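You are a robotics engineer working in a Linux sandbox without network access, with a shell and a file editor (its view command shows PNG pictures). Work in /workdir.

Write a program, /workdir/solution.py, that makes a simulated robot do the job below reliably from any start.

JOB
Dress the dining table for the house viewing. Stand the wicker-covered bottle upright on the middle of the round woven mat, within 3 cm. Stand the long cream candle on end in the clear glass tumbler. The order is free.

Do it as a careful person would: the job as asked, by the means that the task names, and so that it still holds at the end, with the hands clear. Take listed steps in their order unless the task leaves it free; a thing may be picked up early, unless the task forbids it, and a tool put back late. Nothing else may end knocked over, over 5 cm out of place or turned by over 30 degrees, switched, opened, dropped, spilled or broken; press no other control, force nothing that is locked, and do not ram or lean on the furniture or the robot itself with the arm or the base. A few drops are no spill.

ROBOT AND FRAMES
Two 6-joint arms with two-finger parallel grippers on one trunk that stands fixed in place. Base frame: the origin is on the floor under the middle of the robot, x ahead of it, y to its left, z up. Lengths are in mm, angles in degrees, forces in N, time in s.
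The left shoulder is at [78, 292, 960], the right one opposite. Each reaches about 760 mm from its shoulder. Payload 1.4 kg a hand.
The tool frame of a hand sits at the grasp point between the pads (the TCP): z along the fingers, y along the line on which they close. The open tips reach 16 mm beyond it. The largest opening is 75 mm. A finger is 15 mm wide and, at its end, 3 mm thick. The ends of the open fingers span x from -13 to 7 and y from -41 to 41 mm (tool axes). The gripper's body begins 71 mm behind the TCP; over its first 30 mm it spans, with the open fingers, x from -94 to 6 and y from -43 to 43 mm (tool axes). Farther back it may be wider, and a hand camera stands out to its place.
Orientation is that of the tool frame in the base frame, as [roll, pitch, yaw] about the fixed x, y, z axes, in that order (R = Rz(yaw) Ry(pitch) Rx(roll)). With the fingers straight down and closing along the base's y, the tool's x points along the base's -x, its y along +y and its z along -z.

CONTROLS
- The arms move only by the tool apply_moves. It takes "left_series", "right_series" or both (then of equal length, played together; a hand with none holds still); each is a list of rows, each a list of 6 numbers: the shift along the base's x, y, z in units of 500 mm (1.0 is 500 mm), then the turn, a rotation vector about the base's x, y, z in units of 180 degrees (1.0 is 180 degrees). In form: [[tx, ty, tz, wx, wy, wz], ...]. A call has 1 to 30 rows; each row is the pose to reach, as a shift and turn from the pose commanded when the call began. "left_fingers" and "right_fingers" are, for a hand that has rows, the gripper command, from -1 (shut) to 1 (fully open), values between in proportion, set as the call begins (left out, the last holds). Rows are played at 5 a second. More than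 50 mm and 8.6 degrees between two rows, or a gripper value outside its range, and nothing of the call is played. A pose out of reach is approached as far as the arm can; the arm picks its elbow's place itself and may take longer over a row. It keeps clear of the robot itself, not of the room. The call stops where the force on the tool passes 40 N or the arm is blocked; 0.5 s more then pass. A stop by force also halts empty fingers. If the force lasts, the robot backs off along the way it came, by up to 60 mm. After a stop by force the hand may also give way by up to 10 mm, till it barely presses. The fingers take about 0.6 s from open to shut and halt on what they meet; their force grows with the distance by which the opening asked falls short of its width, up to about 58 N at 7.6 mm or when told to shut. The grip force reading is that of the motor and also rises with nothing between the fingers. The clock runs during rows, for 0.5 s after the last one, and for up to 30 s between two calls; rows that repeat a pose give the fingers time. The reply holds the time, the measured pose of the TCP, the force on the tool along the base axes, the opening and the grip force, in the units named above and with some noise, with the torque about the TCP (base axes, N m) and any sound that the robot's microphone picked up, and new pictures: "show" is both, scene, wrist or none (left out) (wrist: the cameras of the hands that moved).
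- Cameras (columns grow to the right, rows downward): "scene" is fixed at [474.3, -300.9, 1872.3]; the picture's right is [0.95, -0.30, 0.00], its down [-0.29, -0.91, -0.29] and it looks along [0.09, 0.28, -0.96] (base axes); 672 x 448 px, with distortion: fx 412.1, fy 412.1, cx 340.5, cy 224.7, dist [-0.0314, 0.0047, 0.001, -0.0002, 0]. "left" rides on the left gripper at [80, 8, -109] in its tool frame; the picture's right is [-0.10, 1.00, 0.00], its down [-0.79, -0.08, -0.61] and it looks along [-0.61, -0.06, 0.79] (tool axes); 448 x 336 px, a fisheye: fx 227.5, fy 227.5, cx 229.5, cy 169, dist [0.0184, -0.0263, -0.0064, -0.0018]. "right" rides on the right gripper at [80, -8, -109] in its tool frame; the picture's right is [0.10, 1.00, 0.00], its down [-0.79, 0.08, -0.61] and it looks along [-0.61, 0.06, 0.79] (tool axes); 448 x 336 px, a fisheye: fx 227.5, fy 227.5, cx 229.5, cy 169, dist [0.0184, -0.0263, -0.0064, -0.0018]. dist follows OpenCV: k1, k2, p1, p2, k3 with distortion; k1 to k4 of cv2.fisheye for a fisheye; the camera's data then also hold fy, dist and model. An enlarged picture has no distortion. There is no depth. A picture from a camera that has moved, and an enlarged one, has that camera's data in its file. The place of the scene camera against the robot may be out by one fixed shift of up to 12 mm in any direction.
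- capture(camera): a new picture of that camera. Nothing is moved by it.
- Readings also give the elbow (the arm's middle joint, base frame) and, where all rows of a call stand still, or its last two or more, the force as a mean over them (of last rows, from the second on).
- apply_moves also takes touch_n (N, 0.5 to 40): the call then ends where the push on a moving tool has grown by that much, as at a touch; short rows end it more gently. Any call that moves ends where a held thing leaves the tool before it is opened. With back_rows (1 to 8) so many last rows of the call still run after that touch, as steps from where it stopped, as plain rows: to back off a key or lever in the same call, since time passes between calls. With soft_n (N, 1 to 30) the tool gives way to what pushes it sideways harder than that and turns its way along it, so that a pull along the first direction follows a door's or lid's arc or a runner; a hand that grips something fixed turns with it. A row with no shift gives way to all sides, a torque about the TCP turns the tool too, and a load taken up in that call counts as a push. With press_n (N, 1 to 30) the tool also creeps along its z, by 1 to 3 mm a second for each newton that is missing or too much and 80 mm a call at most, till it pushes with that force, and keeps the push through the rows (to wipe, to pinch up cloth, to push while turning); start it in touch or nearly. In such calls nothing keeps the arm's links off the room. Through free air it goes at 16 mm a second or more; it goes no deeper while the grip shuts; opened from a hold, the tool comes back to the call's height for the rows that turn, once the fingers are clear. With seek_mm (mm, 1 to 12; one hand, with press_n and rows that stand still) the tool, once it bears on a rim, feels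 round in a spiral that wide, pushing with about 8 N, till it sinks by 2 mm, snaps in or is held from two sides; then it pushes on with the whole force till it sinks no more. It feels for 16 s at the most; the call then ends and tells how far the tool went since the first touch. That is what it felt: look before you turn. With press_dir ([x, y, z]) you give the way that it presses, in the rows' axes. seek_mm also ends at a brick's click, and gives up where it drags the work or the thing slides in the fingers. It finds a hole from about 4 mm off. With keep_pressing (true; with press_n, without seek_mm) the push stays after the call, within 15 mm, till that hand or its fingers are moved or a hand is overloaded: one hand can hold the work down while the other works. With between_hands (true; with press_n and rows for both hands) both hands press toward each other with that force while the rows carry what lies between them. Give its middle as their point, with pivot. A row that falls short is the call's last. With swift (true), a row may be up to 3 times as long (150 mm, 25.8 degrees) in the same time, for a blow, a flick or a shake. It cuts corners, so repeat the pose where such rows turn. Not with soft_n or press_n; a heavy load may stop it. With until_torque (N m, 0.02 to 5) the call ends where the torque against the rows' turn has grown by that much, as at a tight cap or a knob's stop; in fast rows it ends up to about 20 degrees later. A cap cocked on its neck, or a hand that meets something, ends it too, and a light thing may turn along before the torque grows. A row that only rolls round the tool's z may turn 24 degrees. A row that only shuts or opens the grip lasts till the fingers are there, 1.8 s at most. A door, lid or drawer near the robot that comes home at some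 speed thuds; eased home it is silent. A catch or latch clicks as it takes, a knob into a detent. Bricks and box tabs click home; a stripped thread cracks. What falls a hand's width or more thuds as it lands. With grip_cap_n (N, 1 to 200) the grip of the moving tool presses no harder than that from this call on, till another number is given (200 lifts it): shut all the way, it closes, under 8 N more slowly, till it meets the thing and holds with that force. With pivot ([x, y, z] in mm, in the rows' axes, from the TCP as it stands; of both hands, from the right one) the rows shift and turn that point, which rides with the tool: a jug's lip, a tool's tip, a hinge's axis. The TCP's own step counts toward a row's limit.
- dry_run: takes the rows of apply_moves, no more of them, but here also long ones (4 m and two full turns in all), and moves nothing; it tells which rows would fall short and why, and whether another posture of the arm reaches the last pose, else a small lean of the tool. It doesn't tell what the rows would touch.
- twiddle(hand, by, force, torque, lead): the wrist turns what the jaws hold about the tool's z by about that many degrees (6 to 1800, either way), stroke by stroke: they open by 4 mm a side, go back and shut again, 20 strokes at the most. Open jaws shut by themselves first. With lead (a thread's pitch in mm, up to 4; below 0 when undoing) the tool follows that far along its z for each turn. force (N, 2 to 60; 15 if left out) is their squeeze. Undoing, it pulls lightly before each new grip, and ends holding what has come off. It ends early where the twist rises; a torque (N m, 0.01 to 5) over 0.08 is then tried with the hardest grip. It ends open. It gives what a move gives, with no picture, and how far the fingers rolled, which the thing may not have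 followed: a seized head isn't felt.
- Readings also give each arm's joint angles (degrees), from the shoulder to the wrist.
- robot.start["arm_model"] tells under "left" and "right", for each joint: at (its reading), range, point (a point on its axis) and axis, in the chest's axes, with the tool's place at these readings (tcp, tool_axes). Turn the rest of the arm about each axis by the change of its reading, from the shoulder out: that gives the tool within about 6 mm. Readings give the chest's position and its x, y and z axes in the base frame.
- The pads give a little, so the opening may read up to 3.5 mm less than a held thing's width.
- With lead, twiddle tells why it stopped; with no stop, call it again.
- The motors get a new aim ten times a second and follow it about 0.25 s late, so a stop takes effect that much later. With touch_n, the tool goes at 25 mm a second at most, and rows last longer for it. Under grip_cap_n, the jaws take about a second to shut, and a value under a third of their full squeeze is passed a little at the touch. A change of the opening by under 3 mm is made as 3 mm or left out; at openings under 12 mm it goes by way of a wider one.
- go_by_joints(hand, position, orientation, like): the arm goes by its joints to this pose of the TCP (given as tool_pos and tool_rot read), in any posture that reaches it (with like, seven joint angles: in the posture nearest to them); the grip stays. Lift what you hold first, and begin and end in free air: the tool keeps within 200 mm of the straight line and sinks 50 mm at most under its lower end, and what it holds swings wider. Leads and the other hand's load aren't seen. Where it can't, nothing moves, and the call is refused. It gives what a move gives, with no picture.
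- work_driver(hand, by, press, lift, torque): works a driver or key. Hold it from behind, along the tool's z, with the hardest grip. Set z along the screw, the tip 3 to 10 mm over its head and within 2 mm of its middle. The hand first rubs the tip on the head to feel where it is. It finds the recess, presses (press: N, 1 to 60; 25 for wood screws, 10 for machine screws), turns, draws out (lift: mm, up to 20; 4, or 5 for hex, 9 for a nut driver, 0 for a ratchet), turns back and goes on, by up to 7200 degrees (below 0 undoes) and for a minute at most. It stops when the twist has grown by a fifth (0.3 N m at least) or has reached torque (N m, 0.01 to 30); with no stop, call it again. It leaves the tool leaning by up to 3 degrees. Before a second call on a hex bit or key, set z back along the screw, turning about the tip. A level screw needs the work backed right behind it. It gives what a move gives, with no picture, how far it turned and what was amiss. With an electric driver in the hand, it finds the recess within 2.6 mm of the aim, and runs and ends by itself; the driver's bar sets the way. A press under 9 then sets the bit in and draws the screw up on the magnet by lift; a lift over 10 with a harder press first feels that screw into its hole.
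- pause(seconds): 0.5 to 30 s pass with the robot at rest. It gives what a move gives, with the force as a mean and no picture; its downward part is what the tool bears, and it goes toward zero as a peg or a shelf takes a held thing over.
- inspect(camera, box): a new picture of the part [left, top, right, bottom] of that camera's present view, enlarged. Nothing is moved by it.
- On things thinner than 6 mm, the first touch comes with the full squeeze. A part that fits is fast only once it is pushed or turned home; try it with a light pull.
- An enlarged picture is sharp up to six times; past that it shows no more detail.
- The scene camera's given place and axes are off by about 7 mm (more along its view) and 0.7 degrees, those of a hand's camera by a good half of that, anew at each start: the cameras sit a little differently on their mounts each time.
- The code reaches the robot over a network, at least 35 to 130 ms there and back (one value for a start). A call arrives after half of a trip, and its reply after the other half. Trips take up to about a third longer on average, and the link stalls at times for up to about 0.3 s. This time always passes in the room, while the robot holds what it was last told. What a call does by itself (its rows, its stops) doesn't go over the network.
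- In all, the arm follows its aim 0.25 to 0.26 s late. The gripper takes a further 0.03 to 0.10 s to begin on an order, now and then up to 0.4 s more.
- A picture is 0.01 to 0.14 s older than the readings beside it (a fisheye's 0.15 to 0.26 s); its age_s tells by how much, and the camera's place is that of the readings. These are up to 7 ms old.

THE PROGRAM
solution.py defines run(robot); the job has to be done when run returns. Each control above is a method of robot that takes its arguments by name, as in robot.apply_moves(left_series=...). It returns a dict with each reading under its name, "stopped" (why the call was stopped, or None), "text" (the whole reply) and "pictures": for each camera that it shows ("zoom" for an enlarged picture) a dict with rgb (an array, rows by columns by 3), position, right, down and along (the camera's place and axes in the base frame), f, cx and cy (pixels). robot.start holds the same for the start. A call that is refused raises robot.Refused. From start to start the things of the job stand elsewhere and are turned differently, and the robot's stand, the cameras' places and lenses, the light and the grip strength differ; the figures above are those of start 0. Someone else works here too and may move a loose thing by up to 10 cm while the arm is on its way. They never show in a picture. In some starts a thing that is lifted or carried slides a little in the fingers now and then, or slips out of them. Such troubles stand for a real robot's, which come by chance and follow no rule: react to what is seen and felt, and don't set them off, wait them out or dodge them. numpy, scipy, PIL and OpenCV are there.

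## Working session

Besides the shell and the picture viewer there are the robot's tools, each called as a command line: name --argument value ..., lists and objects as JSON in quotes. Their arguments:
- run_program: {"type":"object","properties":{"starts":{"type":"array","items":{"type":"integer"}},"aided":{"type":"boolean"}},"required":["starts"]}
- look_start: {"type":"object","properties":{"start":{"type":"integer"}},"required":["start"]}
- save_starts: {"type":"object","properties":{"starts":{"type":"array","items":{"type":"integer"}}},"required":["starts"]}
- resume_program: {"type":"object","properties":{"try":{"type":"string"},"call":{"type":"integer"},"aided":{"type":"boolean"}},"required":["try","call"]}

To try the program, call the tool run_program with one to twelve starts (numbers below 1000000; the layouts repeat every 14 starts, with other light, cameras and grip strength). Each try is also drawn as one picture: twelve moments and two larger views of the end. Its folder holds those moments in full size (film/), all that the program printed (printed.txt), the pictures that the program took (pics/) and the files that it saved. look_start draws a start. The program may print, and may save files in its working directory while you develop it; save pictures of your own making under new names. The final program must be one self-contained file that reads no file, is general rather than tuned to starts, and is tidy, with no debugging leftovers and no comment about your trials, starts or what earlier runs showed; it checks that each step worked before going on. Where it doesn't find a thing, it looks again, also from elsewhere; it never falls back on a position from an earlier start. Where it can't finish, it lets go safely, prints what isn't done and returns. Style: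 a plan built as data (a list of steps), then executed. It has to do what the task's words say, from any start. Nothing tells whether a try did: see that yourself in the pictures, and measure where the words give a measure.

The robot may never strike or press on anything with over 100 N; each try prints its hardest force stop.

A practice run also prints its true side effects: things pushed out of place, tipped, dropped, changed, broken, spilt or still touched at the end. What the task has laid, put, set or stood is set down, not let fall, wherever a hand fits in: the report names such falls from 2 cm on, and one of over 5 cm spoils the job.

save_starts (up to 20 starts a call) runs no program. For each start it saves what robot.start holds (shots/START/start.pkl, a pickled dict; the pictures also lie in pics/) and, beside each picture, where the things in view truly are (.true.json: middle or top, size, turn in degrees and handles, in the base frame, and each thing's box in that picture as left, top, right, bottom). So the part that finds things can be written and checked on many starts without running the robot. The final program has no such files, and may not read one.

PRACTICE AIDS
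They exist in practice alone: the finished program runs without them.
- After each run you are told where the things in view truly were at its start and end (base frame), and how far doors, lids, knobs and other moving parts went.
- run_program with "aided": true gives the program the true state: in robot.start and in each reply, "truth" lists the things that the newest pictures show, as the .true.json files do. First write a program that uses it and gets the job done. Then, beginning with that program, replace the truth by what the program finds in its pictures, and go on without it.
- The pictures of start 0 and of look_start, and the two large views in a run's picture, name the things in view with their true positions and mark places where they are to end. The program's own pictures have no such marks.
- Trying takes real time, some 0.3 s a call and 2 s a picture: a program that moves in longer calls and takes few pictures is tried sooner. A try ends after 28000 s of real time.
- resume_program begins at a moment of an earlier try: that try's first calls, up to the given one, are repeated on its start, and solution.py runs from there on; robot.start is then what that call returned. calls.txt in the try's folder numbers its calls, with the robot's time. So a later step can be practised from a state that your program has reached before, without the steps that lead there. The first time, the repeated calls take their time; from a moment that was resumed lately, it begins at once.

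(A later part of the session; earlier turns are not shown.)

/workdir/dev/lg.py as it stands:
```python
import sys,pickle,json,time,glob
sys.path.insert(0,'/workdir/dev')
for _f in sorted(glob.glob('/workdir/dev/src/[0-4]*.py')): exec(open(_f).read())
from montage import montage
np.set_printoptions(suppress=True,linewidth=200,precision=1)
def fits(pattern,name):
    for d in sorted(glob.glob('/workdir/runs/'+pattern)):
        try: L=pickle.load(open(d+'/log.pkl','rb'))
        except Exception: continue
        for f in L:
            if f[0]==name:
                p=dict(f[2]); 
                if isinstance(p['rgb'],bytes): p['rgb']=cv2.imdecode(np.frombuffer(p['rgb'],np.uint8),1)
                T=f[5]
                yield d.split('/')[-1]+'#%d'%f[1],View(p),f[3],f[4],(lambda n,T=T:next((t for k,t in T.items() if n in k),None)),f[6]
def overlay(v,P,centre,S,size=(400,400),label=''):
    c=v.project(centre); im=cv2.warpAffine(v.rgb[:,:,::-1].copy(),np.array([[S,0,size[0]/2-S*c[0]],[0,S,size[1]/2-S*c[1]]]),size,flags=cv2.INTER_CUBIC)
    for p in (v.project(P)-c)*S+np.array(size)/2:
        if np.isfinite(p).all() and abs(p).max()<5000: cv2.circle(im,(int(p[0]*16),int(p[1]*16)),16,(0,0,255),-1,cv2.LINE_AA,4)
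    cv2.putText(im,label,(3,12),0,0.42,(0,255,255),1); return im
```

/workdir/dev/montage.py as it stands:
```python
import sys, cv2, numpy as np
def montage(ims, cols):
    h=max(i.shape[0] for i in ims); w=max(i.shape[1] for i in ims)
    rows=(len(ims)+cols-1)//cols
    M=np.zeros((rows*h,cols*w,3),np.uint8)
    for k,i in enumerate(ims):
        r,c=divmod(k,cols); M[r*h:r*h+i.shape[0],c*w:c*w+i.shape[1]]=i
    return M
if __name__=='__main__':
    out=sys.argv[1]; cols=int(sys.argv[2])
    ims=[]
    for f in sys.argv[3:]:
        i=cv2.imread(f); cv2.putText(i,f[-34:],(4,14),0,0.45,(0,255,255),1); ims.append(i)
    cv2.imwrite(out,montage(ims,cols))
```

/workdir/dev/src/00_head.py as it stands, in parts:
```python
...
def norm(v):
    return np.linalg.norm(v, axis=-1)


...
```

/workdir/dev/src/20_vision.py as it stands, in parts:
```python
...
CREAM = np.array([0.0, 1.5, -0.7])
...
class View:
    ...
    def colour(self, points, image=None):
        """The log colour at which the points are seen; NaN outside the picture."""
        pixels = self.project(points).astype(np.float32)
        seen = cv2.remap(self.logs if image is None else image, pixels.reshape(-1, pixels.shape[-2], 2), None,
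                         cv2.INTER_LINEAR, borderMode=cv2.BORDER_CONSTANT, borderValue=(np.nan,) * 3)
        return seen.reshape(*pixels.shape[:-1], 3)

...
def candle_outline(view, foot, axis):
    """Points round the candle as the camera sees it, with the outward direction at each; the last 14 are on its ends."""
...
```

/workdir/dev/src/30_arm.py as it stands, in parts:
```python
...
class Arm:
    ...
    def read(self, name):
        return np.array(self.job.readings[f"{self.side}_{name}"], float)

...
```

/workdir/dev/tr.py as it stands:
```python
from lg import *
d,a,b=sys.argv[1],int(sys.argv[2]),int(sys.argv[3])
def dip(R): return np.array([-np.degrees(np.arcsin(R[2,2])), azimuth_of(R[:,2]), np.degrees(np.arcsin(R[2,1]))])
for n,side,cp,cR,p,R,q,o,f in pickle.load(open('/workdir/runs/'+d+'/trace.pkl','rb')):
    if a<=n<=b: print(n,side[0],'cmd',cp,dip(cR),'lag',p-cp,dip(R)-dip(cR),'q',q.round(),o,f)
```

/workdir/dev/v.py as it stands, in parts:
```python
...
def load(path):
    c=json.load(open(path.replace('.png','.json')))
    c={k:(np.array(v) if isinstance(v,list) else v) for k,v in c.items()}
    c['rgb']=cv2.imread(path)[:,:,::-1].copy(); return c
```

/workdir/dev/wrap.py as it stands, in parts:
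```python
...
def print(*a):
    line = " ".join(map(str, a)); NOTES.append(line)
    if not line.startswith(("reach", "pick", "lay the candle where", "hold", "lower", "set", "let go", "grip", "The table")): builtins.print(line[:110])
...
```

View /workdir/runs/031_start111/film.png

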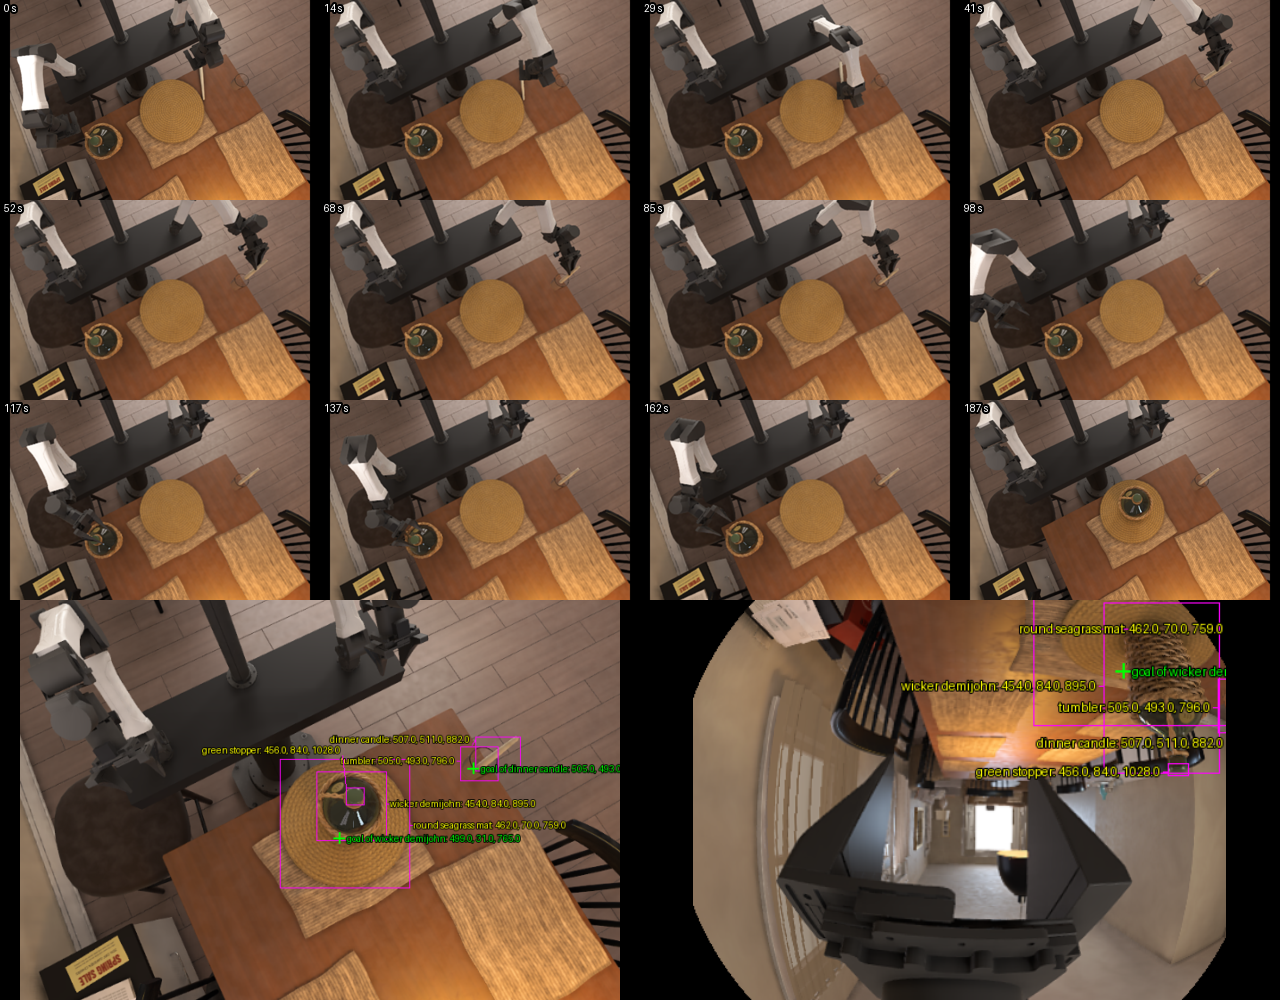

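```bash
cd /workdir/dev; python tr.py ../runs/031_start111 92 99; python tr.py ../runs/031_start111 113 119; python tr.py ../runs/031_start102 138 148; sed -n 90,100p ../runs/031_start111/calls.txt | cut -c1-300; cat ../runs/031_start111/printed.txt; grep -n "TRUE\|STOP" ../runs/031_start102/notes.txt | tail -12
```

```text
92 r cmd [ 463.  -323.7  971.4] [ 8.7 30.6 -1.4] lag [-2.3  0.7 -3.4] [0.3 0.2 0.2] q [-21.   1. 144. -41.  39. -13.] 75.0 [-2.6  0.1 -1.8]
93 r cmd [ 463.  -323.7  971.4] [ 8.7 30.6 -1.4] lag [-1.8 -0.2 -3.4] [ 0.3 -0.2  0.1] q [-21.   1. 145. -41.  39. -12.] 37.1 [-0.6 -1.5  0.4]
94 r cmd [469.2  76.4 978. ] [ 9.  42.6 -1.2] lag [   7.3 -338.7  108.9] [-11.2  -9.2 -10.6] q [-10. -11. 138. -40.  47. -10.] 0.0 [ 0.2 -1.4 -0.5]
95 r cmd [ 476.5 -262.3 1086.9] [ -2.2  33.4 -11.8] lag [-0.2  0.  -0.2] [ 0.  -0.1 -0. ] q [-10. -11. 138. -40.  47. -10.] 0.0 [-0.8 -0.8 -0.4]
96 r cmd [ 476.5 -262.3 1086.9] [ -2.2  33.4 -11.8] lag [-0.2 -0.4 -0.2] [ 0.  -0.1 -0. ] q [-10. -11. 138. -40.  47. -10.] 52.4 [-1.3  0.3  0.1]
97 r cmd [ 426.4 -295.2 1084.6] [ -2.2  33.4 -11.8] lag [2.8 0.3 3. ] [-0.3 -0.3 -0.8] q [-20. -21. 145. -38.  37.  -9.] 52.4 [3.8 0.3 0.7]
98 r cmd [ 234.2 -300.  1096.6] [45.  0.  0.] lag [ 1.1 -0.  -1.2] [-0.2  0.3  0.1] q [ -0. -45. 112.  68.  90.  -0.] 52.4 [ 0.2 -3.4 -2.8]
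113 r cmd [ 459.6 -321.6  972.4] [ 8.6 31.4 -1.4] lag [-1.1  0.5  0.5] [ 0.  -0.4 -0.3] q [-21.  -0. 145. -41.  39. -13.] 75.0 [-0.8 -0.6  1.2]
114 r cmd [ 459.6 -321.6  972.4] [ 8.6 31.4 -1.4] lag [-1.1  0.6  0.3] [ 0.  -0.3 -0.2] q [-21.  -0. 145. -41.  39. -13.] 38.0 [-1.6 -0.9  1. ]
115 r cmd [471.   76.7 982.7] [ 8.6 42.5 -1.7] lag [   1.5 -336.1  107.7] [-11.   -8.6 -10.5] q [-10. -12. 138. -39.  46. -10.] 0.0 [ 1.5 -0.5  0.8]
116 r cmd [ 472.5 -259.4 1090.4] [ -2.4  34.  -12.2] lag [-0.1  0.4  0. ] [ 0.   0.1 -0. ] q [-10. -12. 138. -39.  46. -10.] 0.0 [ 0.3 -0.5  0.7]
117 r cmd [ 472.5 -259.4 1090.4] [ -2.4  34.  -12.2] lag [-0.1  0.3  0. ] [ 0.   0.1 -0. ] q [-10. -12. 138. -39.  46. -10.] 51.6 [0.1 0.5 0.2]
118 r cmd [ 422.8 -293.  1087.9] [ -2.4  34.  -12.2] lag [ 2.6 -0.2  2.3] [-0.2 -0.1 -0.8] q [-20. -22. 145. -38.  36.  -9.] 51.6 [ 2.6 -1.2  0.9]
119 r cmd [ 234.2 -300.  1096.6] [45.  0.  0.] lag [ 0.8 -0.1 -1.7] [ 0.2  0.3 -0.1] q [ -0. -45. 112.  68.  90.  -0.] 51.6 [ 0.2 -0.4 -1.6]
139 r cmd [ 437.7 -382.1  972.9] [  9.  -28.6  -1.9] lag [-3.7  0.9 -4. ] [ 0.6 -0.4 -0.2] q [ -1. -10. 155. -44. 118.   3.] 75.0 [-2.3  0.7  0.1]
140 r cmd [ 441.5 -382.3  975.6] [  8.4 -28.2  -2.5] lag [-2.7  0.6 -1.9] [ 0.4 -0.2 -0.1] q [ -1.  -9. 154. -45. 117.   2.] 75.0 [-2.3  0.   0.6]
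141 r cmd [ 441.5 -382.3  975.6] [  8.4 -28.2  -2.5] lag [-2.8 -0.8 -1.7] [ 0.3 -0.4  0.1] q [ -1.  -9. 154. -45. 117.   2.] 36.8 [-2.9  1.1  0.5]
142 r cmd [550.5 -36.4 983.9] [ 8.7 28.3 -2.5] lag [ -96.4 -331.6  112.1] [-13.5 -54.9   6.9] q [  1. -20. 144. -40. 118.   2.] 0.0 [-0.3 -0.1  0.8]
143 r cmd [ 454.1 -368.  1096. ] [ -4.9 -26.6   4.4] lag [-0.1 -0.1 -0.3] [ 0. -0.  0.] q [  1. -20. 144. -40. 118.   2.] 0.0 [-0.1 -0.1  0.2]
144 r cmd [ 454.1 -368.  1096. ] [ -4.9 -26.6   4.4] lag [-0.2  0.  -0.4] [ 0.  -0.1  0. ] q [  1. -20. 144. -40. 118.   2.] 51.9 [ 0. -1.  0.]
145 r cmd [ 400.7 -341.1 1090.9] [ -4.9 -26.6   4.4] lag [ 1.4 -0.9  4. ] [-0.5 -0.1  0.7] q [  9. -34. 152. -36. 126.   1.] 51.9 [ 3.1 -0.1  0.4]
146 r cmd [ 234.3 -300.2 1096.6] [45.  0.  0.] lag [ 0.9  0.7 -1.6] [ 0.  -0.3  0. ] q [  1. -45. 112.  68.  91.   1.] 51.9 [-0.2  2.4 -1.7]
90 105.7 s inspect
91 107.5 s apply_moves
92 108.5 s apply_moves
93 110.8 s apply_moves
94 113.4 s apply_moves
95 114.6 s apply_moves
96 116.7 s apply_moves
97 118.5 s apply_moves
98 122.0 s apply_moves
99 122.2 s capture
100 122.5 s inspect
trouble: stopped in row 10 (right hand): the held thing left the tool; the commanded pose is now the measured 
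trouble: stopped in row 10 (right hand): the held thing left the tool; the commanded pose is now the measured 
5:   #3 t7       TRUE stopper [433.0, -385.0, 1014.0] 46.00 0 [1000.0, 1028.0]
26:   #48 t66       TRUE candle [372.0, 249.0, 761.0] 91.00 18 [747.0, 775.0]
46:   #75 t103       TRUE candle [497.0, 369.0, 1009.0] 57.00 90 [888.0, 1130.0]
49:   #79 t108       TRUE candle [487.0, 379.0, 1009.0] 120.00 90 [888.0, 1130.0]
55:   #114 t139       TRUE candle [488.0, 379.0, 882.0] -178.00 91 [761.0, 1004.0]
58:   #118 t143       TRUE candle [488.0, 383.0, 883.0] 107.00 92 [762.0, 1004.0]
62:   #124 t155       TRUE candle [487.0, 380.0, 882.0] 146.00 92 [761.0, 1003.0]
80:   #142 t178 STOPPED stopped in row 9 (right hand): the held thing left the tool; the commanded pose is now the measured one
82:   #147 t187       TRUE demi [417.0, -389.0, 883.0] 47.00 0 [750.0, 1016.0]
83:   #147 t187       TRUE stopper [416.0, -388.0, 1016.0] 59.00 0 [1002.0, 1030.0]
105:   #170 t222       TRUE demi [540.0, -38.0, 895.0] 109.00 0 [762.0, 1028.0]
106:   #170 t222       TRUE stopper [539.0, -38.0, 1028.0] 123.00 0 [1014.0, 1042.0]
```

run_program --starts '[112,113,126,127,128,129,130,131,132,133,134,135]' --aided true

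```text
start 112: the program ran to its end; ended at 185 s after 152 calls; force stops 0; side effects: none; picture: runs/032_start112/film.png
truly, at the start (base frame, mm): wicker demijohn middle [649.0, -340.0, 883.0], turned -90.0 degrees; round seagrass mat middle [607.0, -44.0, 759.0], turned -90.0 degrees; dinner candle middle [643.0, 356.0, 761.0], turned 73.0 degrees; tumbler middle [515.0, 302.0, 796.0], turned 102.0 degrees; green stopper middle [650.0, -340.0, 1014.0], turned -90.0 degrees; woven place mat middle [631.0, -11.0, 753.0], its own corners [[483.0, -226.0, 753.0], [788.0, -226.0, 753.0], [769.0, 205.0, 753.0], [463.0, 187.0, 753.0]], 97% lying open
truly, at the end (base frame, mm): wicker demijohn middle [608.0, -40.0, 895.0], turned -66.0 degrees; round seagrass mat middle [606.0, -38.0, 759.0], turned -89.0 degrees; dinner candle middle [520.0, 299.0, 882.0], turned -109.0 degrees; tumbler middle [515.0, 302.0, 796.0], turned 102.0 degrees

start 113: the program ran to its end; ended at 194 s after 157 calls; force stops 0; side effects: none; picture: runs/032_start113/film.png
truly, at the start (base frame, mm): wicker demijohn middle [412.0, -342.0, 883.0], turned -93.0 degrees; round seagrass mat middle [541.0, 8.0, 759.0], turned -91.0 degrees; dinner candle middle [567.0, 296.0, 761.0], turned -11.0 degrees; tumbler middle [516.0, 511.0, 796.0], turned -173.0 degrees; green stopper middle [413.0, -342.0, 1014.0], turned -93.0 degrees; woven place mat middle [549.0, 26.0, 752.0], its own corners [[409.0, -202.0, 753.0], [690.0, -183.0, 753.0], [691.0, 246.0, 753.0], [382.0, 218.0, 753.0]], 93% lying open
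truly, at the end (base frame, mm): wicker demijohn middle [537.0, -9.0, 895.0], turned -67.0 degrees; round seagrass mat middle [541.0, 9.0, 759.0], turned -90.0 degrees; dinner candle middle [521.0, 514.0, 882.0], turned 142.0 degrees; tumbler middle [516.0, 511.0, 796.0], turned -173.0 degrees; green stopper middle [537.0, -9.0, 1027.0], turned -67.0 degrees

start 126: the program ran to its end; ended at 181 s after 150 calls; force stops 0; side effects: none; picture: runs/032_start126/film.png
truly, at the start (base frame, mm): wicker demijohn middle [649.0, -340.0, 883.0], turned -90.0 degrees; round seagrass mat middle [607.0, -44.0, 759.0], turned -90.0 degrees; dinner candle middle [643.0, 356.0, 761.0], turned 73.0 degrees; tumbler middle [515.0, 302.0, 796.0], turned 102.0 degrees; green stopper middle [650.0, -340.0, 1014.0], turned -90.0 degrees; woven place mat middle [631.0, -11.0, 753.0], its own corners [[483.0, -226.0, 753.0], [788.0, -226.0, 753.0], [769.0, 205.0, 753.0], [463.0, 187.0, 753.0]], 97% lying open
truly, at the end (base frame, mm): wicker demijohn middle [608.0, -38.0, 895.0], turned -70.0 degrees; round seagrass mat middle [605.0, -41.0, 759.0], turned -89.0 degrees; dinner candle middle [519.0, 312.0, 882.0], turned 168.0 degrees; tumbler middle [515.0, 302.0, 796.0], turned 102.0 degrees

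start 127: the program ran to its end; ended at 191 s after 153 calls; force stops 0; side effects: none; picture: runs/032_start127/film.png
truly, at the start (base frame, mm): wicker demijohn middle [414.0, -344.0, 883.0], turned -95.0 degrees; round seagrass mat middle [541.0, 8.0, 759.0], turned -91.0 degrees; dinner candle middle [567.0, 296.0, 761.0], turned -11.0 degrees; tumbler middle [516.0, 511.0, 796.0], turned -173.0 degrees; green stopper middle [415.0, -344.0, 1014.0], turned -95.0 degrees; woven place mat middle [549.0, 26.0, 752.0], its own corners [[409.0, -202.0, 753.0], [690.0, -183.0, 753.0], [691.0, 246.0, 753.0], [382.0, 218.0, 753.0]], 93% lying open
truly, at the end (base frame, mm): wicker demijohn middle [534.0, -5.0, 895.0], turned -71.0 degrees; round seagrass mat middle [539.0, 7.0, 759.0], turned -90.0 degrees; dinner candle middle [519.0, 510.0, 882.0], turned 180.0 degrees; tumbler middle [516.0, 511.0, 796.0], turned -173.0 degrees; green stopper middle [535.0, -5.0, 1027.0], turned -71.0 degrees

start 128: the program ran to its end; ended at 199 s after 154 calls; force stops 0; side effects: none; picture: runs/032_start128/film.png
truly, at the start (base frame, mm): wicker demijohn middle [499.0, -290.0, 883.0], turned -90.0 degrees; round seagrass mat middle [443.0, 8.0, 759.0], turned 175.0 degrees; dinner candle middle [529.0, 364.0, 761.0], turned 12.0 degrees; tumbler middle [383.0, 483.0, 796.0], turned -120.0 degrees; green stopper middle [500.0, -290.0, 1014.0], turned -90.0 degrees; woven place mat middle [495.0, 35.0, 752.0], its own corners [[350.0, -176.0, 753.0], [649.0, -179.0, 753.0], [633.0, 249.0, 753.0], [328.0, 220.0, 753.0]], 94% lying open
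truly, at the end (base frame, mm): wicker demijohn middle [436.0, 14.0, 895.0], turned -56.0 degrees; round seagrass mat middle [443.0, 8.0, 759.0], turned 176.0 degrees; dinner candle middle [386.0, 488.0, 882.0], turned 146.0 degrees; tumbler middle [383.0, 483.0, 796.0], turned -120.0 degrees; green stopper middle [437.0, 15.0, 1026.0], turned -56.0 degrees

start 129: the program ran to its end; ended at 177 s after 146 calls; force stops 0; side effects: none; picture: runs/032_start129/film.png
truly, at the start (base frame, mm): wicker demijohn middle [451.0, -340.0, 883.0], turned 44.0 degrees; round seagrass mat middle [541.0, 8.0, 759.0], turned -91.0 degrees; dinner candle middle [565.0, 324.0, 761.0], turned 14.0 degrees; tumbler middle [496.0, 496.0, 796.0], turned 169.0 degrees; green stopper middle [450.0, -339.0, 1014.0], turned 44.0 degrees; padded stool middle [115.0, -575.0, 331.0], turned -98.0 degrees; woven place mat middle [549.0, 26.0, 752.0], its own corners [[409.0, -202.0, 753.0], [690.0, -183.0, 753.0], [691.0, 246.0, 753.0], [382.0, 218.0, 753.0]], 93% lying open
truly, at the end (base frame, mm): wicker demijohn middle [534.0, 0.0, 895.0], turned 98.0 degrees; round seagrass mat middle [540.0, 8.0, 759.0], turned -91.0 degrees; dinner candle middle [498.0, 500.0, 882.0], turned 176.0 degrees; tumbler middle [496.0, 496.0, 796.0], turned 169.0 degrees; green stopper middle [533.0, 0.0, 1027.0], turned 98.0 degrees

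start 130: the program ran to its end; ended at 188 s after 150 calls; force stops 0; side effects: none; picture: runs/032_start130/film.png
truly, at the start (base frame, mm): wicker demijohn middle [434.0, -386.0, 883.0], turned 46.0 degrees; round seagrass mat middle [541.0, -42.0, 759.0], turned -91.0 degrees; dinner candle middle [489.0, 251.0, 761.0], turned 12.0 degrees; tumbler middle [488.0, 373.0, 796.0], turned -148.0 degrees; green stopper middle [433.0, -385.0, 1014.0], turned 46.0 degrees; padded stool middle [115.0, -625.0, 331.0], turned -98.0 degrees; woven place mat middle [549.0, -24.0, 752.0], its own corners [[409.0, -252.0, 753.0], [690.0, -233.0, 753.0], [691.0, 196.0, 753.0], [382.0, 168.0, 753.0]], 93% lying open
truly, at the end (base frame, mm): wicker demijohn middle [533.0, -42.0, 895.0], turned 102.0 degrees; round seagrass mat middle [540.0, -42.0, 759.0], turned -90.0 degrees; dinner candle middle [490.0, 377.0, 882.0], turned 168.0 degrees; tumbler middle [488.0, 373.0, 796.0], turned -148.0 degrees; green stopper middle [532.0, -42.0, 1027.0], turned 102.0 degrees

start 131: the program ran to its end; ended at 179 s after 141 calls; force stops 0; side effects: none; picture: runs/032_start131/film.png
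truly, at the start (base frame, mm): wicker demijohn middle [549.0, -340.0, 883.0], turned -90.0 degrees; round seagrass mat middle [541.0, -42.0, 759.0], turned -91.0 degrees; dinner candle middle [554.0, 273.0, 761.0], turned 10.0 degrees; tumbler middle [500.0, 385.0, 796.0], turned -145.0 degrees; green stopper middle [550.0, -340.0, 1014.0], turned -90.0 degrees; woven place mat middle [548.0, -25.0, 752.0], its own corners [[409.0, -253.0, 753.0], [686.0, -234.0, 753.0], [690.0, 196.0, 753.0], [382.0, 169.0, 753.0]], 94% lying open
truly, at the end (base frame, mm): wicker demijohn middle [537.0, -48.0, 895.0], turned -67.0 degrees; round seagrass mat middle [543.0, -42.0, 759.0], turned -91.0 degrees; dinner candle middle [501.0, 390.0, 882.0], turned -156.0 degrees; tumbler middle [500.0, 385.0, 796.0], turned -145.0 degrees; green stopper middle [538.0, -48.0, 1027.0], turned -67.0 degrees

start 132: the program ran to its end; ended at 133 s after 113 calls; force stops 0; side effects: none; picture: runs/032_start132/film.png
truly, at the start (base frame, mm): wicker demijohn middle [499.0, -340.0, 883.0], turned -90.0 degrees; round seagrass mat middle [491.0, -42.0, 759.0], turned -91.0 degrees; dinner candle middle [342.0, 303.0, 761.0], turned -131.0 degrees; tumbler middle [496.0, 371.0, 796.0], turned 25.0 degrees; green stopper middle [500.0, -340.0, 1014.0], turned -90.0 degrees; woven place mat middle [498.0, -25.0, 752.0], its own corners [[359.0, -253.0, 753.0], [636.0, -234.0, 753.0], [640.0, 196.0, 753.0], [332.0, 169.0, 753.0]], 94% lying open
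truly, at the end (base frame, mm): wicker demijohn middle [493.0, -47.0, 895.0], turned -64.0 degrees; round seagrass mat middle [492.0, -42.0, 759.0], turned -91.0 degrees; dinner candle middle [501.0, 375.0, 882.0], turned 126.0 degrees; tumbler middle [496.0, 371.0, 796.0], turned 25.0 degrees; green stopper middle [494.0, -47.0, 1027.0], turned -64.0 degrees
trouble: the candle may have been moved

start 133: the program ran to its end; ended at 179 s after 149 calls; force stops 0; side effects: none; picture: runs/032_start133/film.png
truly, at the start (base frame, mm): wicker demijohn middle [524.0, -376.0, 883.0], turned 83.0 degrees; round seagrass mat middle [576.0, 8.0, 759.0], turned 1.0 degrees; dinner candle middle [484.0, 276.0, 761.0], turned 179.0 degrees; tumbler middle [589.0, 454.0, 796.0], turned 59.0 degrees; green stopper middle [523.0, -376.0, 1014.0], turned 83.0 degrees; padded stool middle [165.0, -625.0, 331.0], turned -98.0 degrees; woven place mat middle [588.0, -16.0, 752.0], its own corners [[433.0, -238.0, 753.0], [752.0, -225.0, 753.0], [727.0, 202.0, 753.0], [427.0, 174.0, 753.0]], 97% lying open
truly, at the end (base frame, mm): wicker demijohn middle [578.0, 11.0, 895.0], turned 124.0 degrees; round seagrass mat middle [576.0, 9.0, 759.0], turned 1.0 degrees; dinner candle middle [594.0, 459.0, 882.0], turned 177.0 degrees; tumbler middle [589.0, 454.0, 796.0], turned 59.0 degrees

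start 134: the program ran to its end; ended at 371 s after 277 calls; force stops 0; side effects: none; picture: runs/032_start134/film.png
truly, at the start (base frame, mm): wicker demijohn middle [499.0, -290.0, 883.0], turned -90.0 degrees; round seagrass mat middle [491.0, 8.0, 759.0], turned -91.0 degrees; dinner candle middle [422.0, 403.0, 761.0], turned 177.0 degrees; tumbler middle [479.0, 510.0, 796.0], turned -86.0 degrees; green stopper middle [500.0, -290.0, 1014.0], turned -90.0 degrees; woven place mat middle [498.0, 25.0, 752.0], its own corners [[359.0, -203.0, 753.0], [636.0, -184.0, 753.0], [640.0, 246.0, 753.0], [332.0, 219.0, 753.0]], 94% lying open
truly, at the end (base frame, mm): wicker demijohn middle [480.0, -6.0, 895.0], turned -54.0 degrees; round seagrass mat middle [491.0, 9.0, 759.0], turned -91.0 degrees; dinner candle middle [323.0, 334.0, 760.0], turned 87.0 degrees; tumbler middle [479.0, 510.0, 796.0], turned -86.0 degrees; green stopper middle [480.0, -6.0, 1027.0], turned -54.0 degrees
trouble: the held candle is not to be seen
trouble: the held candle is not to be seen
trouble: the held candle is not to be seen
trouble: the held candle is not to be seen
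trouble: the held candle is not to be seen
trouble: the held candle is not to be seen
trouble: the held candle is not to be seen
lay the candle down
Not done: the candle stands in the tumbler

start 135: the program ran to its end; ended at 123 s after 107 calls; force stops 0; side effects: none; picture: runs/032_start135/film.png
truly, at the start (base frame, mm): wicker demijohn middle [447.0, -392.0, 883.0], turned 152.0 degrees; round seagrass mat middle [541.0, -42.0, 759.0], turned -91.0 degrees; dinner candle middle [493.0, 290.0, 761.0], turned -176.0 degrees; tumbler middle [535.0, 403.0, 796.0], turned -79.0 degrees; green stopper middle [446.0, -393.0, 1014.0], turned 152.0 degrees; padded stool middle [115.0, -625.0, 331.0], turned -98.0 degrees; woven place mat middle [548.0, -24.0, 752.0], its own corners [[408.0, -252.0, 753.0], [689.0, -232.0, 753.0], [689.0, 198.0, 753.0], [382.0, 169.0, 753.0]], 94% lying open
truly, at the end (base frame, mm): wicker demijohn middle [535.0, -41.0, 895.0], turned 159.0 degrees; round seagrass mat middle [541.0, -42.0, 759.0], turned -91.0 degrees; dinner candle middle [540.0, 407.0, 882.0], turned 134.0 degrees; tumbler middle [535.0, 403.0, 796.0], turned -79.0 degrees; green stopper middle [535.0, -42.0, 1027.0], turned 159.0 degrees
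```

```bash
cd /workdir/runs; grep -v "fingers\|spot \|lags" 032_start134/notes.txt | cut -c1-150 | sed -n 1,62p; grep -h "held candle \[" 03[12]_start*/notes.txt | awk '{for(i=1;i<=NF;i++) if($i=="foot") print $(i-1)}' | sort -n | head -30 | tr '\n' ' '
```

```text
   #3 t6       TRUE candle [422.0, 403.0, 761.0] 177.00 0 [750.0, 772.0]
   #3 t6       TRUE demi [499.0, -290.0, 883.0] -90.00 0 [750.0, 1016.0]
   #3 t6       TRUE tumbler [479.0, 510.0, 796.0] -86.00 0 [750.0, 842.0]
   #3 t6       TRUE seagrass [491.0, 8.0, 759.0] -91.00 0 [756.0, 762.0]
   #3 t6       TRUE stopper [500.0, -290.0, 1014.0] -90.00 0 [1000.0, 1028.0]
   #6 t6 in tumbler [-20.3  47.    0. ] [-15.7 -17.4] 0.33
   #7 t6 direct (135.00 -1.00 31.00) 21.07
pick the candle up
   #9 t12 near candle [406.4 403.2 761.6] 178.56 0.87
   #9 t12 roll 0.00 offset [ 5.3 13.1  0. ]
   #11 t15 near candle [407.6 403.6 762. ] 178.46 0.70
   #13 t16 near candle [408.5 403.8 759.6] 178.40 0.70
   #26 t28 touch [393.5 403.2 762.7] 135.00
hold the candle upright over the tumbler
   #28 t32 azimuth -37.68
lower the candle into the tumbler
   #30 t38       TRUE candle [461.0, 510.0, 1010.0] -179.00 93 [888.0, 1131.0]
   #31 t38 rim [0.4 0.2 0. ] 0.91
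   #31 t38 held candle [ 5.8  3.8 -0. ] [-2.6 -0.5] 0.49 foot z 903.00
trouble: the held candle is not to be seen
   #35 t48       TRUE candle [259.0, 299.0, 1101.0] 179.00 13 [1063.0, 1138.0]
hold the candle upright over the tumbler
   #37 t48 azimuth -37.68
lower the candle into the tumbler
   #39 t55       TRUE candle [460.0, 511.0, 1005.0] -165.00 92 [884.0, 1127.0]
   #40 t55 rim [-0.1 -0.3  0. ] 0.91
   #40 t55 held candle [ 9.2  1.3 -0. ] [-1.3 -1.2] 0.49 foot z 898.90
trouble: the held candle is not to be seen
   #44 t65       TRUE candle [258.0, 299.0, 1102.0] 179.00 13 [1063.0, 1141.0]
   #46 t65 relay (135.00 -1.00 31.00) [325.  336.8 760. ] -90.00
lay the candle where it can be taken for standing
   #61 t86 touch [333.4 337.9 765.5] 0.00
   #66 t96       TRUE candle [333.0, 366.0, 761.0] -92.00 0 [750.0, 772.0]
   #69 t96 in tumbler [-20.1  46.8   0. ] [-15.8 -17.3] 0.34
   #70 t96 direct (135.00 1.00 10.00) 22.00
pick the candle up
   #72 t105 near candle [328.8 368.  762.4] -90.18 0.93
   #72 t105 roll 0.00 offset [14.2 21.2  0. ]
   #74 t108 near candle [330.9 368.3 762.1] -90.46 0.81
   #76 t109 near candle [331.6 368.6 762.2] -90.39 0.80
   #89 t121 touch [332.9 353.3 765.8] 135.33
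hold the candle upright over the tumbler
   #91 t124 azimuth 57.70
lower the candle into the tumbler
   #93 t131       TRUE candle [468.0, 515.0, 1025.0] -53.00 90 [904.0, 1145.0]
   #94 t131 rim [-0.2  0.   0. ] 0.93
   #94 t131 held candle [14.3 -6.3 -0. ] [1.  4.9] 0.37 foot z 899.30
trouble: the held candle is not to be seen
   #98 t138       TRUE candle [227.0, 301.0, 1081.0] -2.00 57 [974.0, 1188.0]
hold the candle upright over the tumbler
   #100 t138 azimuth 57.71
lower the candle into the tumbler
   #102 t143       TRUE candle [468.0, 513.0, 1026.0] -60.00 90 [905.0, 1147.0]
   #103 t143 rim [ 0.  -0.2  0. ] 0.93
   #103 t143 held candle [15.8 -6.9 -0. ] [ 14.2 -10. ] 0.42 foot z 900.50
trouble: the held candle is not to be seen
   #107 t151       TRUE candle [229.0, 301.0, 1084.0] -3.00 56 [977.0, 1190.0]
   #109 t151 relay (135.00 1.00 10.00) [325.  322.8 760. ] 90.00
lay the candle where it can be taken for standing
   #123 t171 touch [340.2 358.7 766.9] 0.00
   #128 t181       TRUE candle [340.0, 345.0, 761.0] 88.00 0 [750.0, 772.0]
   #131 t181 in tumbler [-19.9  46.7   0. ] [-15.9 -17.3] 0.34
0.37 0.39 0.40 0.42 0.46 0.49 0.49 0.51 0.52 0.53 0.55 0.57 0.57 0.60 0.60 0.63 0.66 0.69 0.69 0.70 0.71 0.71 0.72 0.72 0.73 0.73 0.73 0.73 0.74 0.74 
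```

```bash
cd /workdir/dev; cat lg.py; cat u4.py | head -40; ls ../runs/032_start134/pics | head -40 | tr '\n' ' '
```

```text
import sys,pickle,json,time,glob
sys.path.insert(0,'/workdir/dev')
for _f in sorted(glob.glob('/workdir/dev/src/[0-4]*.py')): exec(open(_f).read())
from montage import montage
np.set_printoptions(suppress=True,linewidth=200,precision=1)
def fits(pattern,name):
    for d in sorted(glob.glob('/workdir/runs/'+pattern)):
        try: L=pickle.load(open(d+'/log.pkl','rb'))
        except Exception: continue
        for f in L:
            if f[0]==name:
                p=dict(f[2]); 
                if isinstance(p['rgb'],bytes): p['rgb']=cv2.imdecode(np.frombuffer(p['rgb'],np.uint8),1)
                T=f[5]
                yield d.split('/')[-1]+'#%d'%f[1],View(p),f[3],f[4],(lambda n,T=T:next((t for k,t in T.items() if n in k),None)),f[6]
def overlay(v,P,centre,S,size=(400,400),label=''):
    c=v.project(centre); im=cv2.warpAffine(v.rgb[:,:,::-1].copy(),np.array([[S,0,size[0]/2-S*c[0]],[0,S,size[1]/2-S*c[1]]]),size,flags=cv2.INTER_CUBIC)
    for p in (v.project(P)-c)*S+np.array(size)/2:
        if np.isfinite(p).all() and abs(p).max()<5000: cv2.circle(im,(int(p[0]*16),int(p[1]*16)),16,(0,0,255),-1,cv2.LINE_AA,4)
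    cv2.putText(im,label,(3,12),0,0.42,(0,255,255),1); return im
exec(open('/workdir/dev/lg.py').read())
F=list(fits('021_start*','fit_upright_candle'))
ims=[]
for n in map(int,sys.argv[1:]):
    tag,v,a,out,T,rd=F[n-1]
    for M in (WAX,np.array([0,1.,0]),np.array([0,1.5,-.5])):
        m=v.logs@M; m=(m-np.median(m))*150+90
        im=cv2.cvtColor(np.clip(m,0,255).astype(np.uint8),cv2.COLOR_GRAY2BGR); cv2.putText(im,'%d %s'%(n,tag),(3,14),0,0.5,(0,255,255),1); ims.append(cv2.resize(im,None,fx=.6,fy=.6,interpolation=cv2.INTER_AREA))
cv2.imwrite('/workdir/dev/m1.png',montage(ims,3))
000_left.json 000_left.png 000_right.json 000_right.png 000_scene.json 000_scene.png 004_scene.json 004_scene.png 005_zoom.json 005_zoom.png 006_zoom.json 006_zoom.png 007_zoom.json 007_zoom.png 008_zoom.json 008_zoom.png 011_left.json 011_left.png 013_left.json 013_left.png 015_left.json 015_left.png 036_scene.json 036_scene.png 037_zoom.json 037_zoom.png 042_scene.json 042_scene.png 043_zoom.json 043_zoom.png 044_zoom.json 044_zoom.png 047_scene.json 047_scene.png 048_zoom.json 048_zoom.png 053_scene.json 053_scene.png 054_zoom.json 054_zoom.png 
```

```bash
cd /workdir/dev; cat > u5.py <<'EOF'
exec(open('/workdir/dev/lg.py').read())
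ims=[]
for tag,v,a,out,T,rd in fits('03[12]_start*','fit_upright_candle'):
    if a[0][2]>800 and a[1]==3.0 or (a[0][2]<800 and a[1]==3.0 and T('candle')['centre'][2]>800):
        if out[1]<0.62:
            foot,axis=out[0]
            P=candle_outline(v,foot[None],axis[None])[0][0]
            ims.append(overlay(v,P[::2],foot+117*axis,0.9,(400,330),'%s %.2f'%(tag[4:],out[1])))
print(len(ims))
cv2.imwrite('m1.png',montage(ims[:20],5))
EOF
python u5.py
```

```text
17
```

View /workdir/dev/m1.png

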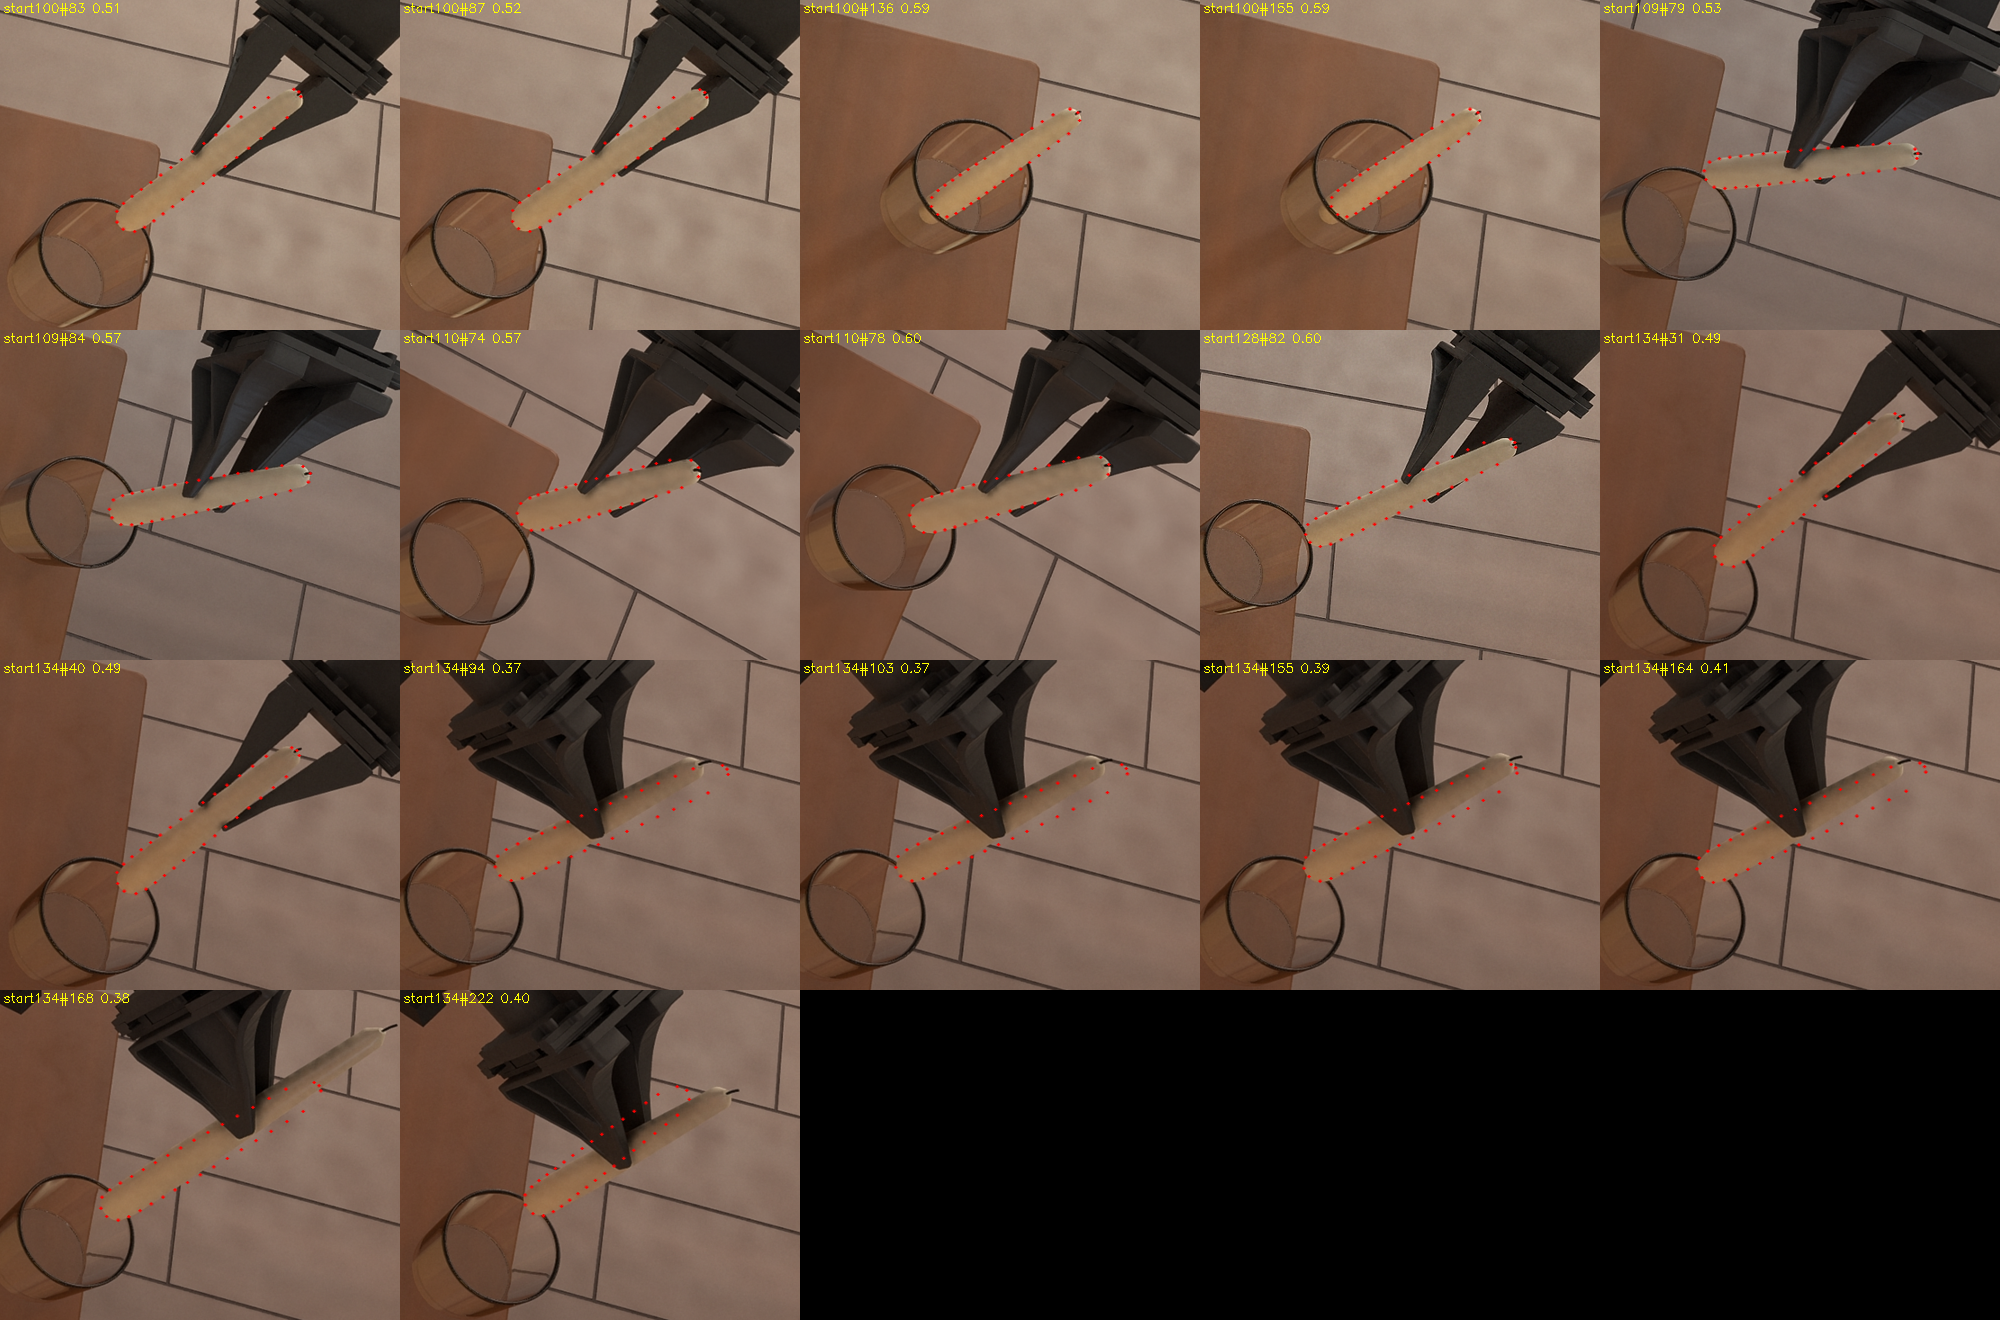

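```bash
cd /workdir/dev; cat > u6.py <<'EOF'
exec(open('/workdir/dev/lg.py').read())
D=[];tags=[]
for tag,v,a,out,T,rd in fits('0[23][0-9]_start*','fit_upright_candle'):
    if len(a)>1 and a[1]!=3.0: continue
    c=T('candle')
    if c is None or c['centre'][2]<850: continue
    if out[1]>0.6 or tag in('032_start134#31','032_start134#40') or (out[1]>0.5 and tag[:3]=='031'):
        foot,axis=out[0]
        P,O=candle_outline(v,foot[None],axis[None])
        d=np.mean([v.colour(P-w*O)-v.colour(P+w*O) for w in (1.5,2.5)],0)[0]
        ins=v.colour(P-2*O)[0]; outs=v.colour(P+2*O)[0]
        D.append((d,ins,outs)); tags.append(tag)
print(len(D))
import pickle; pickle.dump((D,tags),open('u6.pkl','wb'))
d=np.array([x[0] for x in D]); ins=np.array([x[1] for x in D]); outs=np.array([x[2] for x in D])
res=[]
for r in np.arange(-1.2,0.31,0.1):
  for b in np.arange(-1.2,0.01,0.1):
    m=np.array([r,1.0,b]); m=m/np.linalg.norm(m)
    s=np.nan_to_num(np.tanh(d@m/0.1))
    q=np.maximum(s[:,:-14],0).mean(1)*.5+s[:,-14:].mean(1)*.5
    res.append((np.sort(q)[:8].mean(),np.median(q),q.min(),r,b,m.sum()))
res.sort(reverse=True)
for x in res[:10]: print(np.round(x,2).tolist())
m=CREAM/np.linalg.norm(CREAM); s=np.nan_to_num(np.tanh(d@m/0.12)); q=np.maximum(s[:,:-14],0).mean(1)*.5+s[:,-14:].mean(1)*.5; print('cream',np.sort(q)[:8].round(2).tolist(),np.median(q))
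EOF
python u6.py
```

```text
245
[0.01, 0.6, -0.0, -0.7, -0.2, 0.08]
[0.01, 0.62, -0.01, -0.6, -0.3, 0.08]
[0.0, 0.58, -0.03, -0.8, -0.1, 0.08]
[-0.0, 0.63, -0.01, -0.5, -0.4, 0.08]
[-0.0, 0.43, -0.03, -0.6, -0.4, 0.0]
[-0.01, 0.71, -0.02, -0.7, -0.1, 0.16]
[-0.01, 0.67, -0.03, -0.8, 0.0, 0.16]
[-0.01, 0.56, -0.07, -0.9, 0.0, 0.07]
[-0.01, 0.41, -0.05, -0.5, -0.5, 0.0]
[-0.01, 0.71, -0.03, -0.6, -0.2, 0.17]
cream [-0.15, -0.09, -0.09, -0.08, -0.07, -0.06, -0.05, -0.04] 0.8330546873909714
```

```bash
cd /workdir/dev; cat > u7.py <<'EOF'
exec(open('/workdir/dev/lg.py').read())
D,tags=pickle.load(open('u6.pkl','rb'))
keep=[i for i,t in enumerate(tags) if t[:3]>='027']
d=np.array([D[i][0] for i in keep]); tags=[tags[i] for i in keep]; print(len(tags))
def Q(m,cap):
    m=m/np.linalg.norm(m); s=np.nan_to_num(np.tanh(d@m/cap)); return s[:,:-14].mean(1)*.5+s[:,-14:].mean(1)*.5
for cap in (0.05,0.1):
  res=[]
  for r in np.arange(-1.2,0.31,0.1):
    for b in np.arange(-1.2,0.01,0.1):
      m=np.array([r,1.0,b]); q=Q(m,cap)
      res.append((np.sort(q)[:10].mean(),np.median(q),q.min(),r,b,m.sum()))
  res.sort(reverse=True)
  for x in res[:8]: print(cap,np.round(x,2).tolist())
  q=Q(CREAM,cap); print('cream',np.sort(q)[:10].round(2).tolist(),np.median(q).round(2),[tags[i][4:] for i in np.argsort(q)[:6]])
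EOF
python u7.py
```

```text
165
0.05 [0.79, 0.92, 0.75, -0.1, -0.6, 0.3]
0.05 [0.79, 0.93, 0.75, 0.0, -0.6, 0.4]
0.05 [0.79, 0.92, 0.75, 0.2, -0.7, 0.5]
0.05 [0.79, 0.91, 0.73, -0.3, -0.5, 0.2]
0.05 [0.78, 0.93, 0.73, -0.2, -0.5, 0.3]
0.05 [0.78, 0.91, 0.75, 0.1, -0.7, 0.4]
0.05 [0.78, 0.93, 0.71, 0.3, -0.7, 0.6]
0.05 [0.78, 0.93, 0.71, 0.1, -0.6, 0.5]
cream [0.62, 0.7, 0.73, 0.74, 0.77, 0.77, 0.8, 0.8, 0.81, 0.81] 0.94 ['start134#31', 'start134#40', 'start110#74', 'start109#84', 'start131#79', 'start127#79']
0.1 [0.71, 0.86, 0.64, 0.3, -0.7, 0.6]
0.1 [0.71, 0.9, 0.6, 0.3, -0.6, 0.7]
0.1 [0.71, 0.89, 0.62, 0.2, -0.6, 0.6]
0.1 [0.7, 0.84, 0.63, 0.2, -0.7, 0.5]
0.1 [0.7, 0.87, 0.63, 0.1, -0.6, 0.5]
0.1 [0.69, 0.91, 0.56, 0.2, -0.5, 0.7]
0.1 [0.69, 0.91, 0.55, 0.3, -0.5, 0.8]
0.1 [0.69, 0.9, 0.58, 0.1, -0.5, 0.6]
cream [0.57, 0.62, 0.62, 0.68, 0.69, 0.72, 0.73, 0.73, 0.74, 0.74] 0.89 ['start134#31', 'start134#40', 'start109#84', 'start109#79', 'start110#74', 'start131#79']
```

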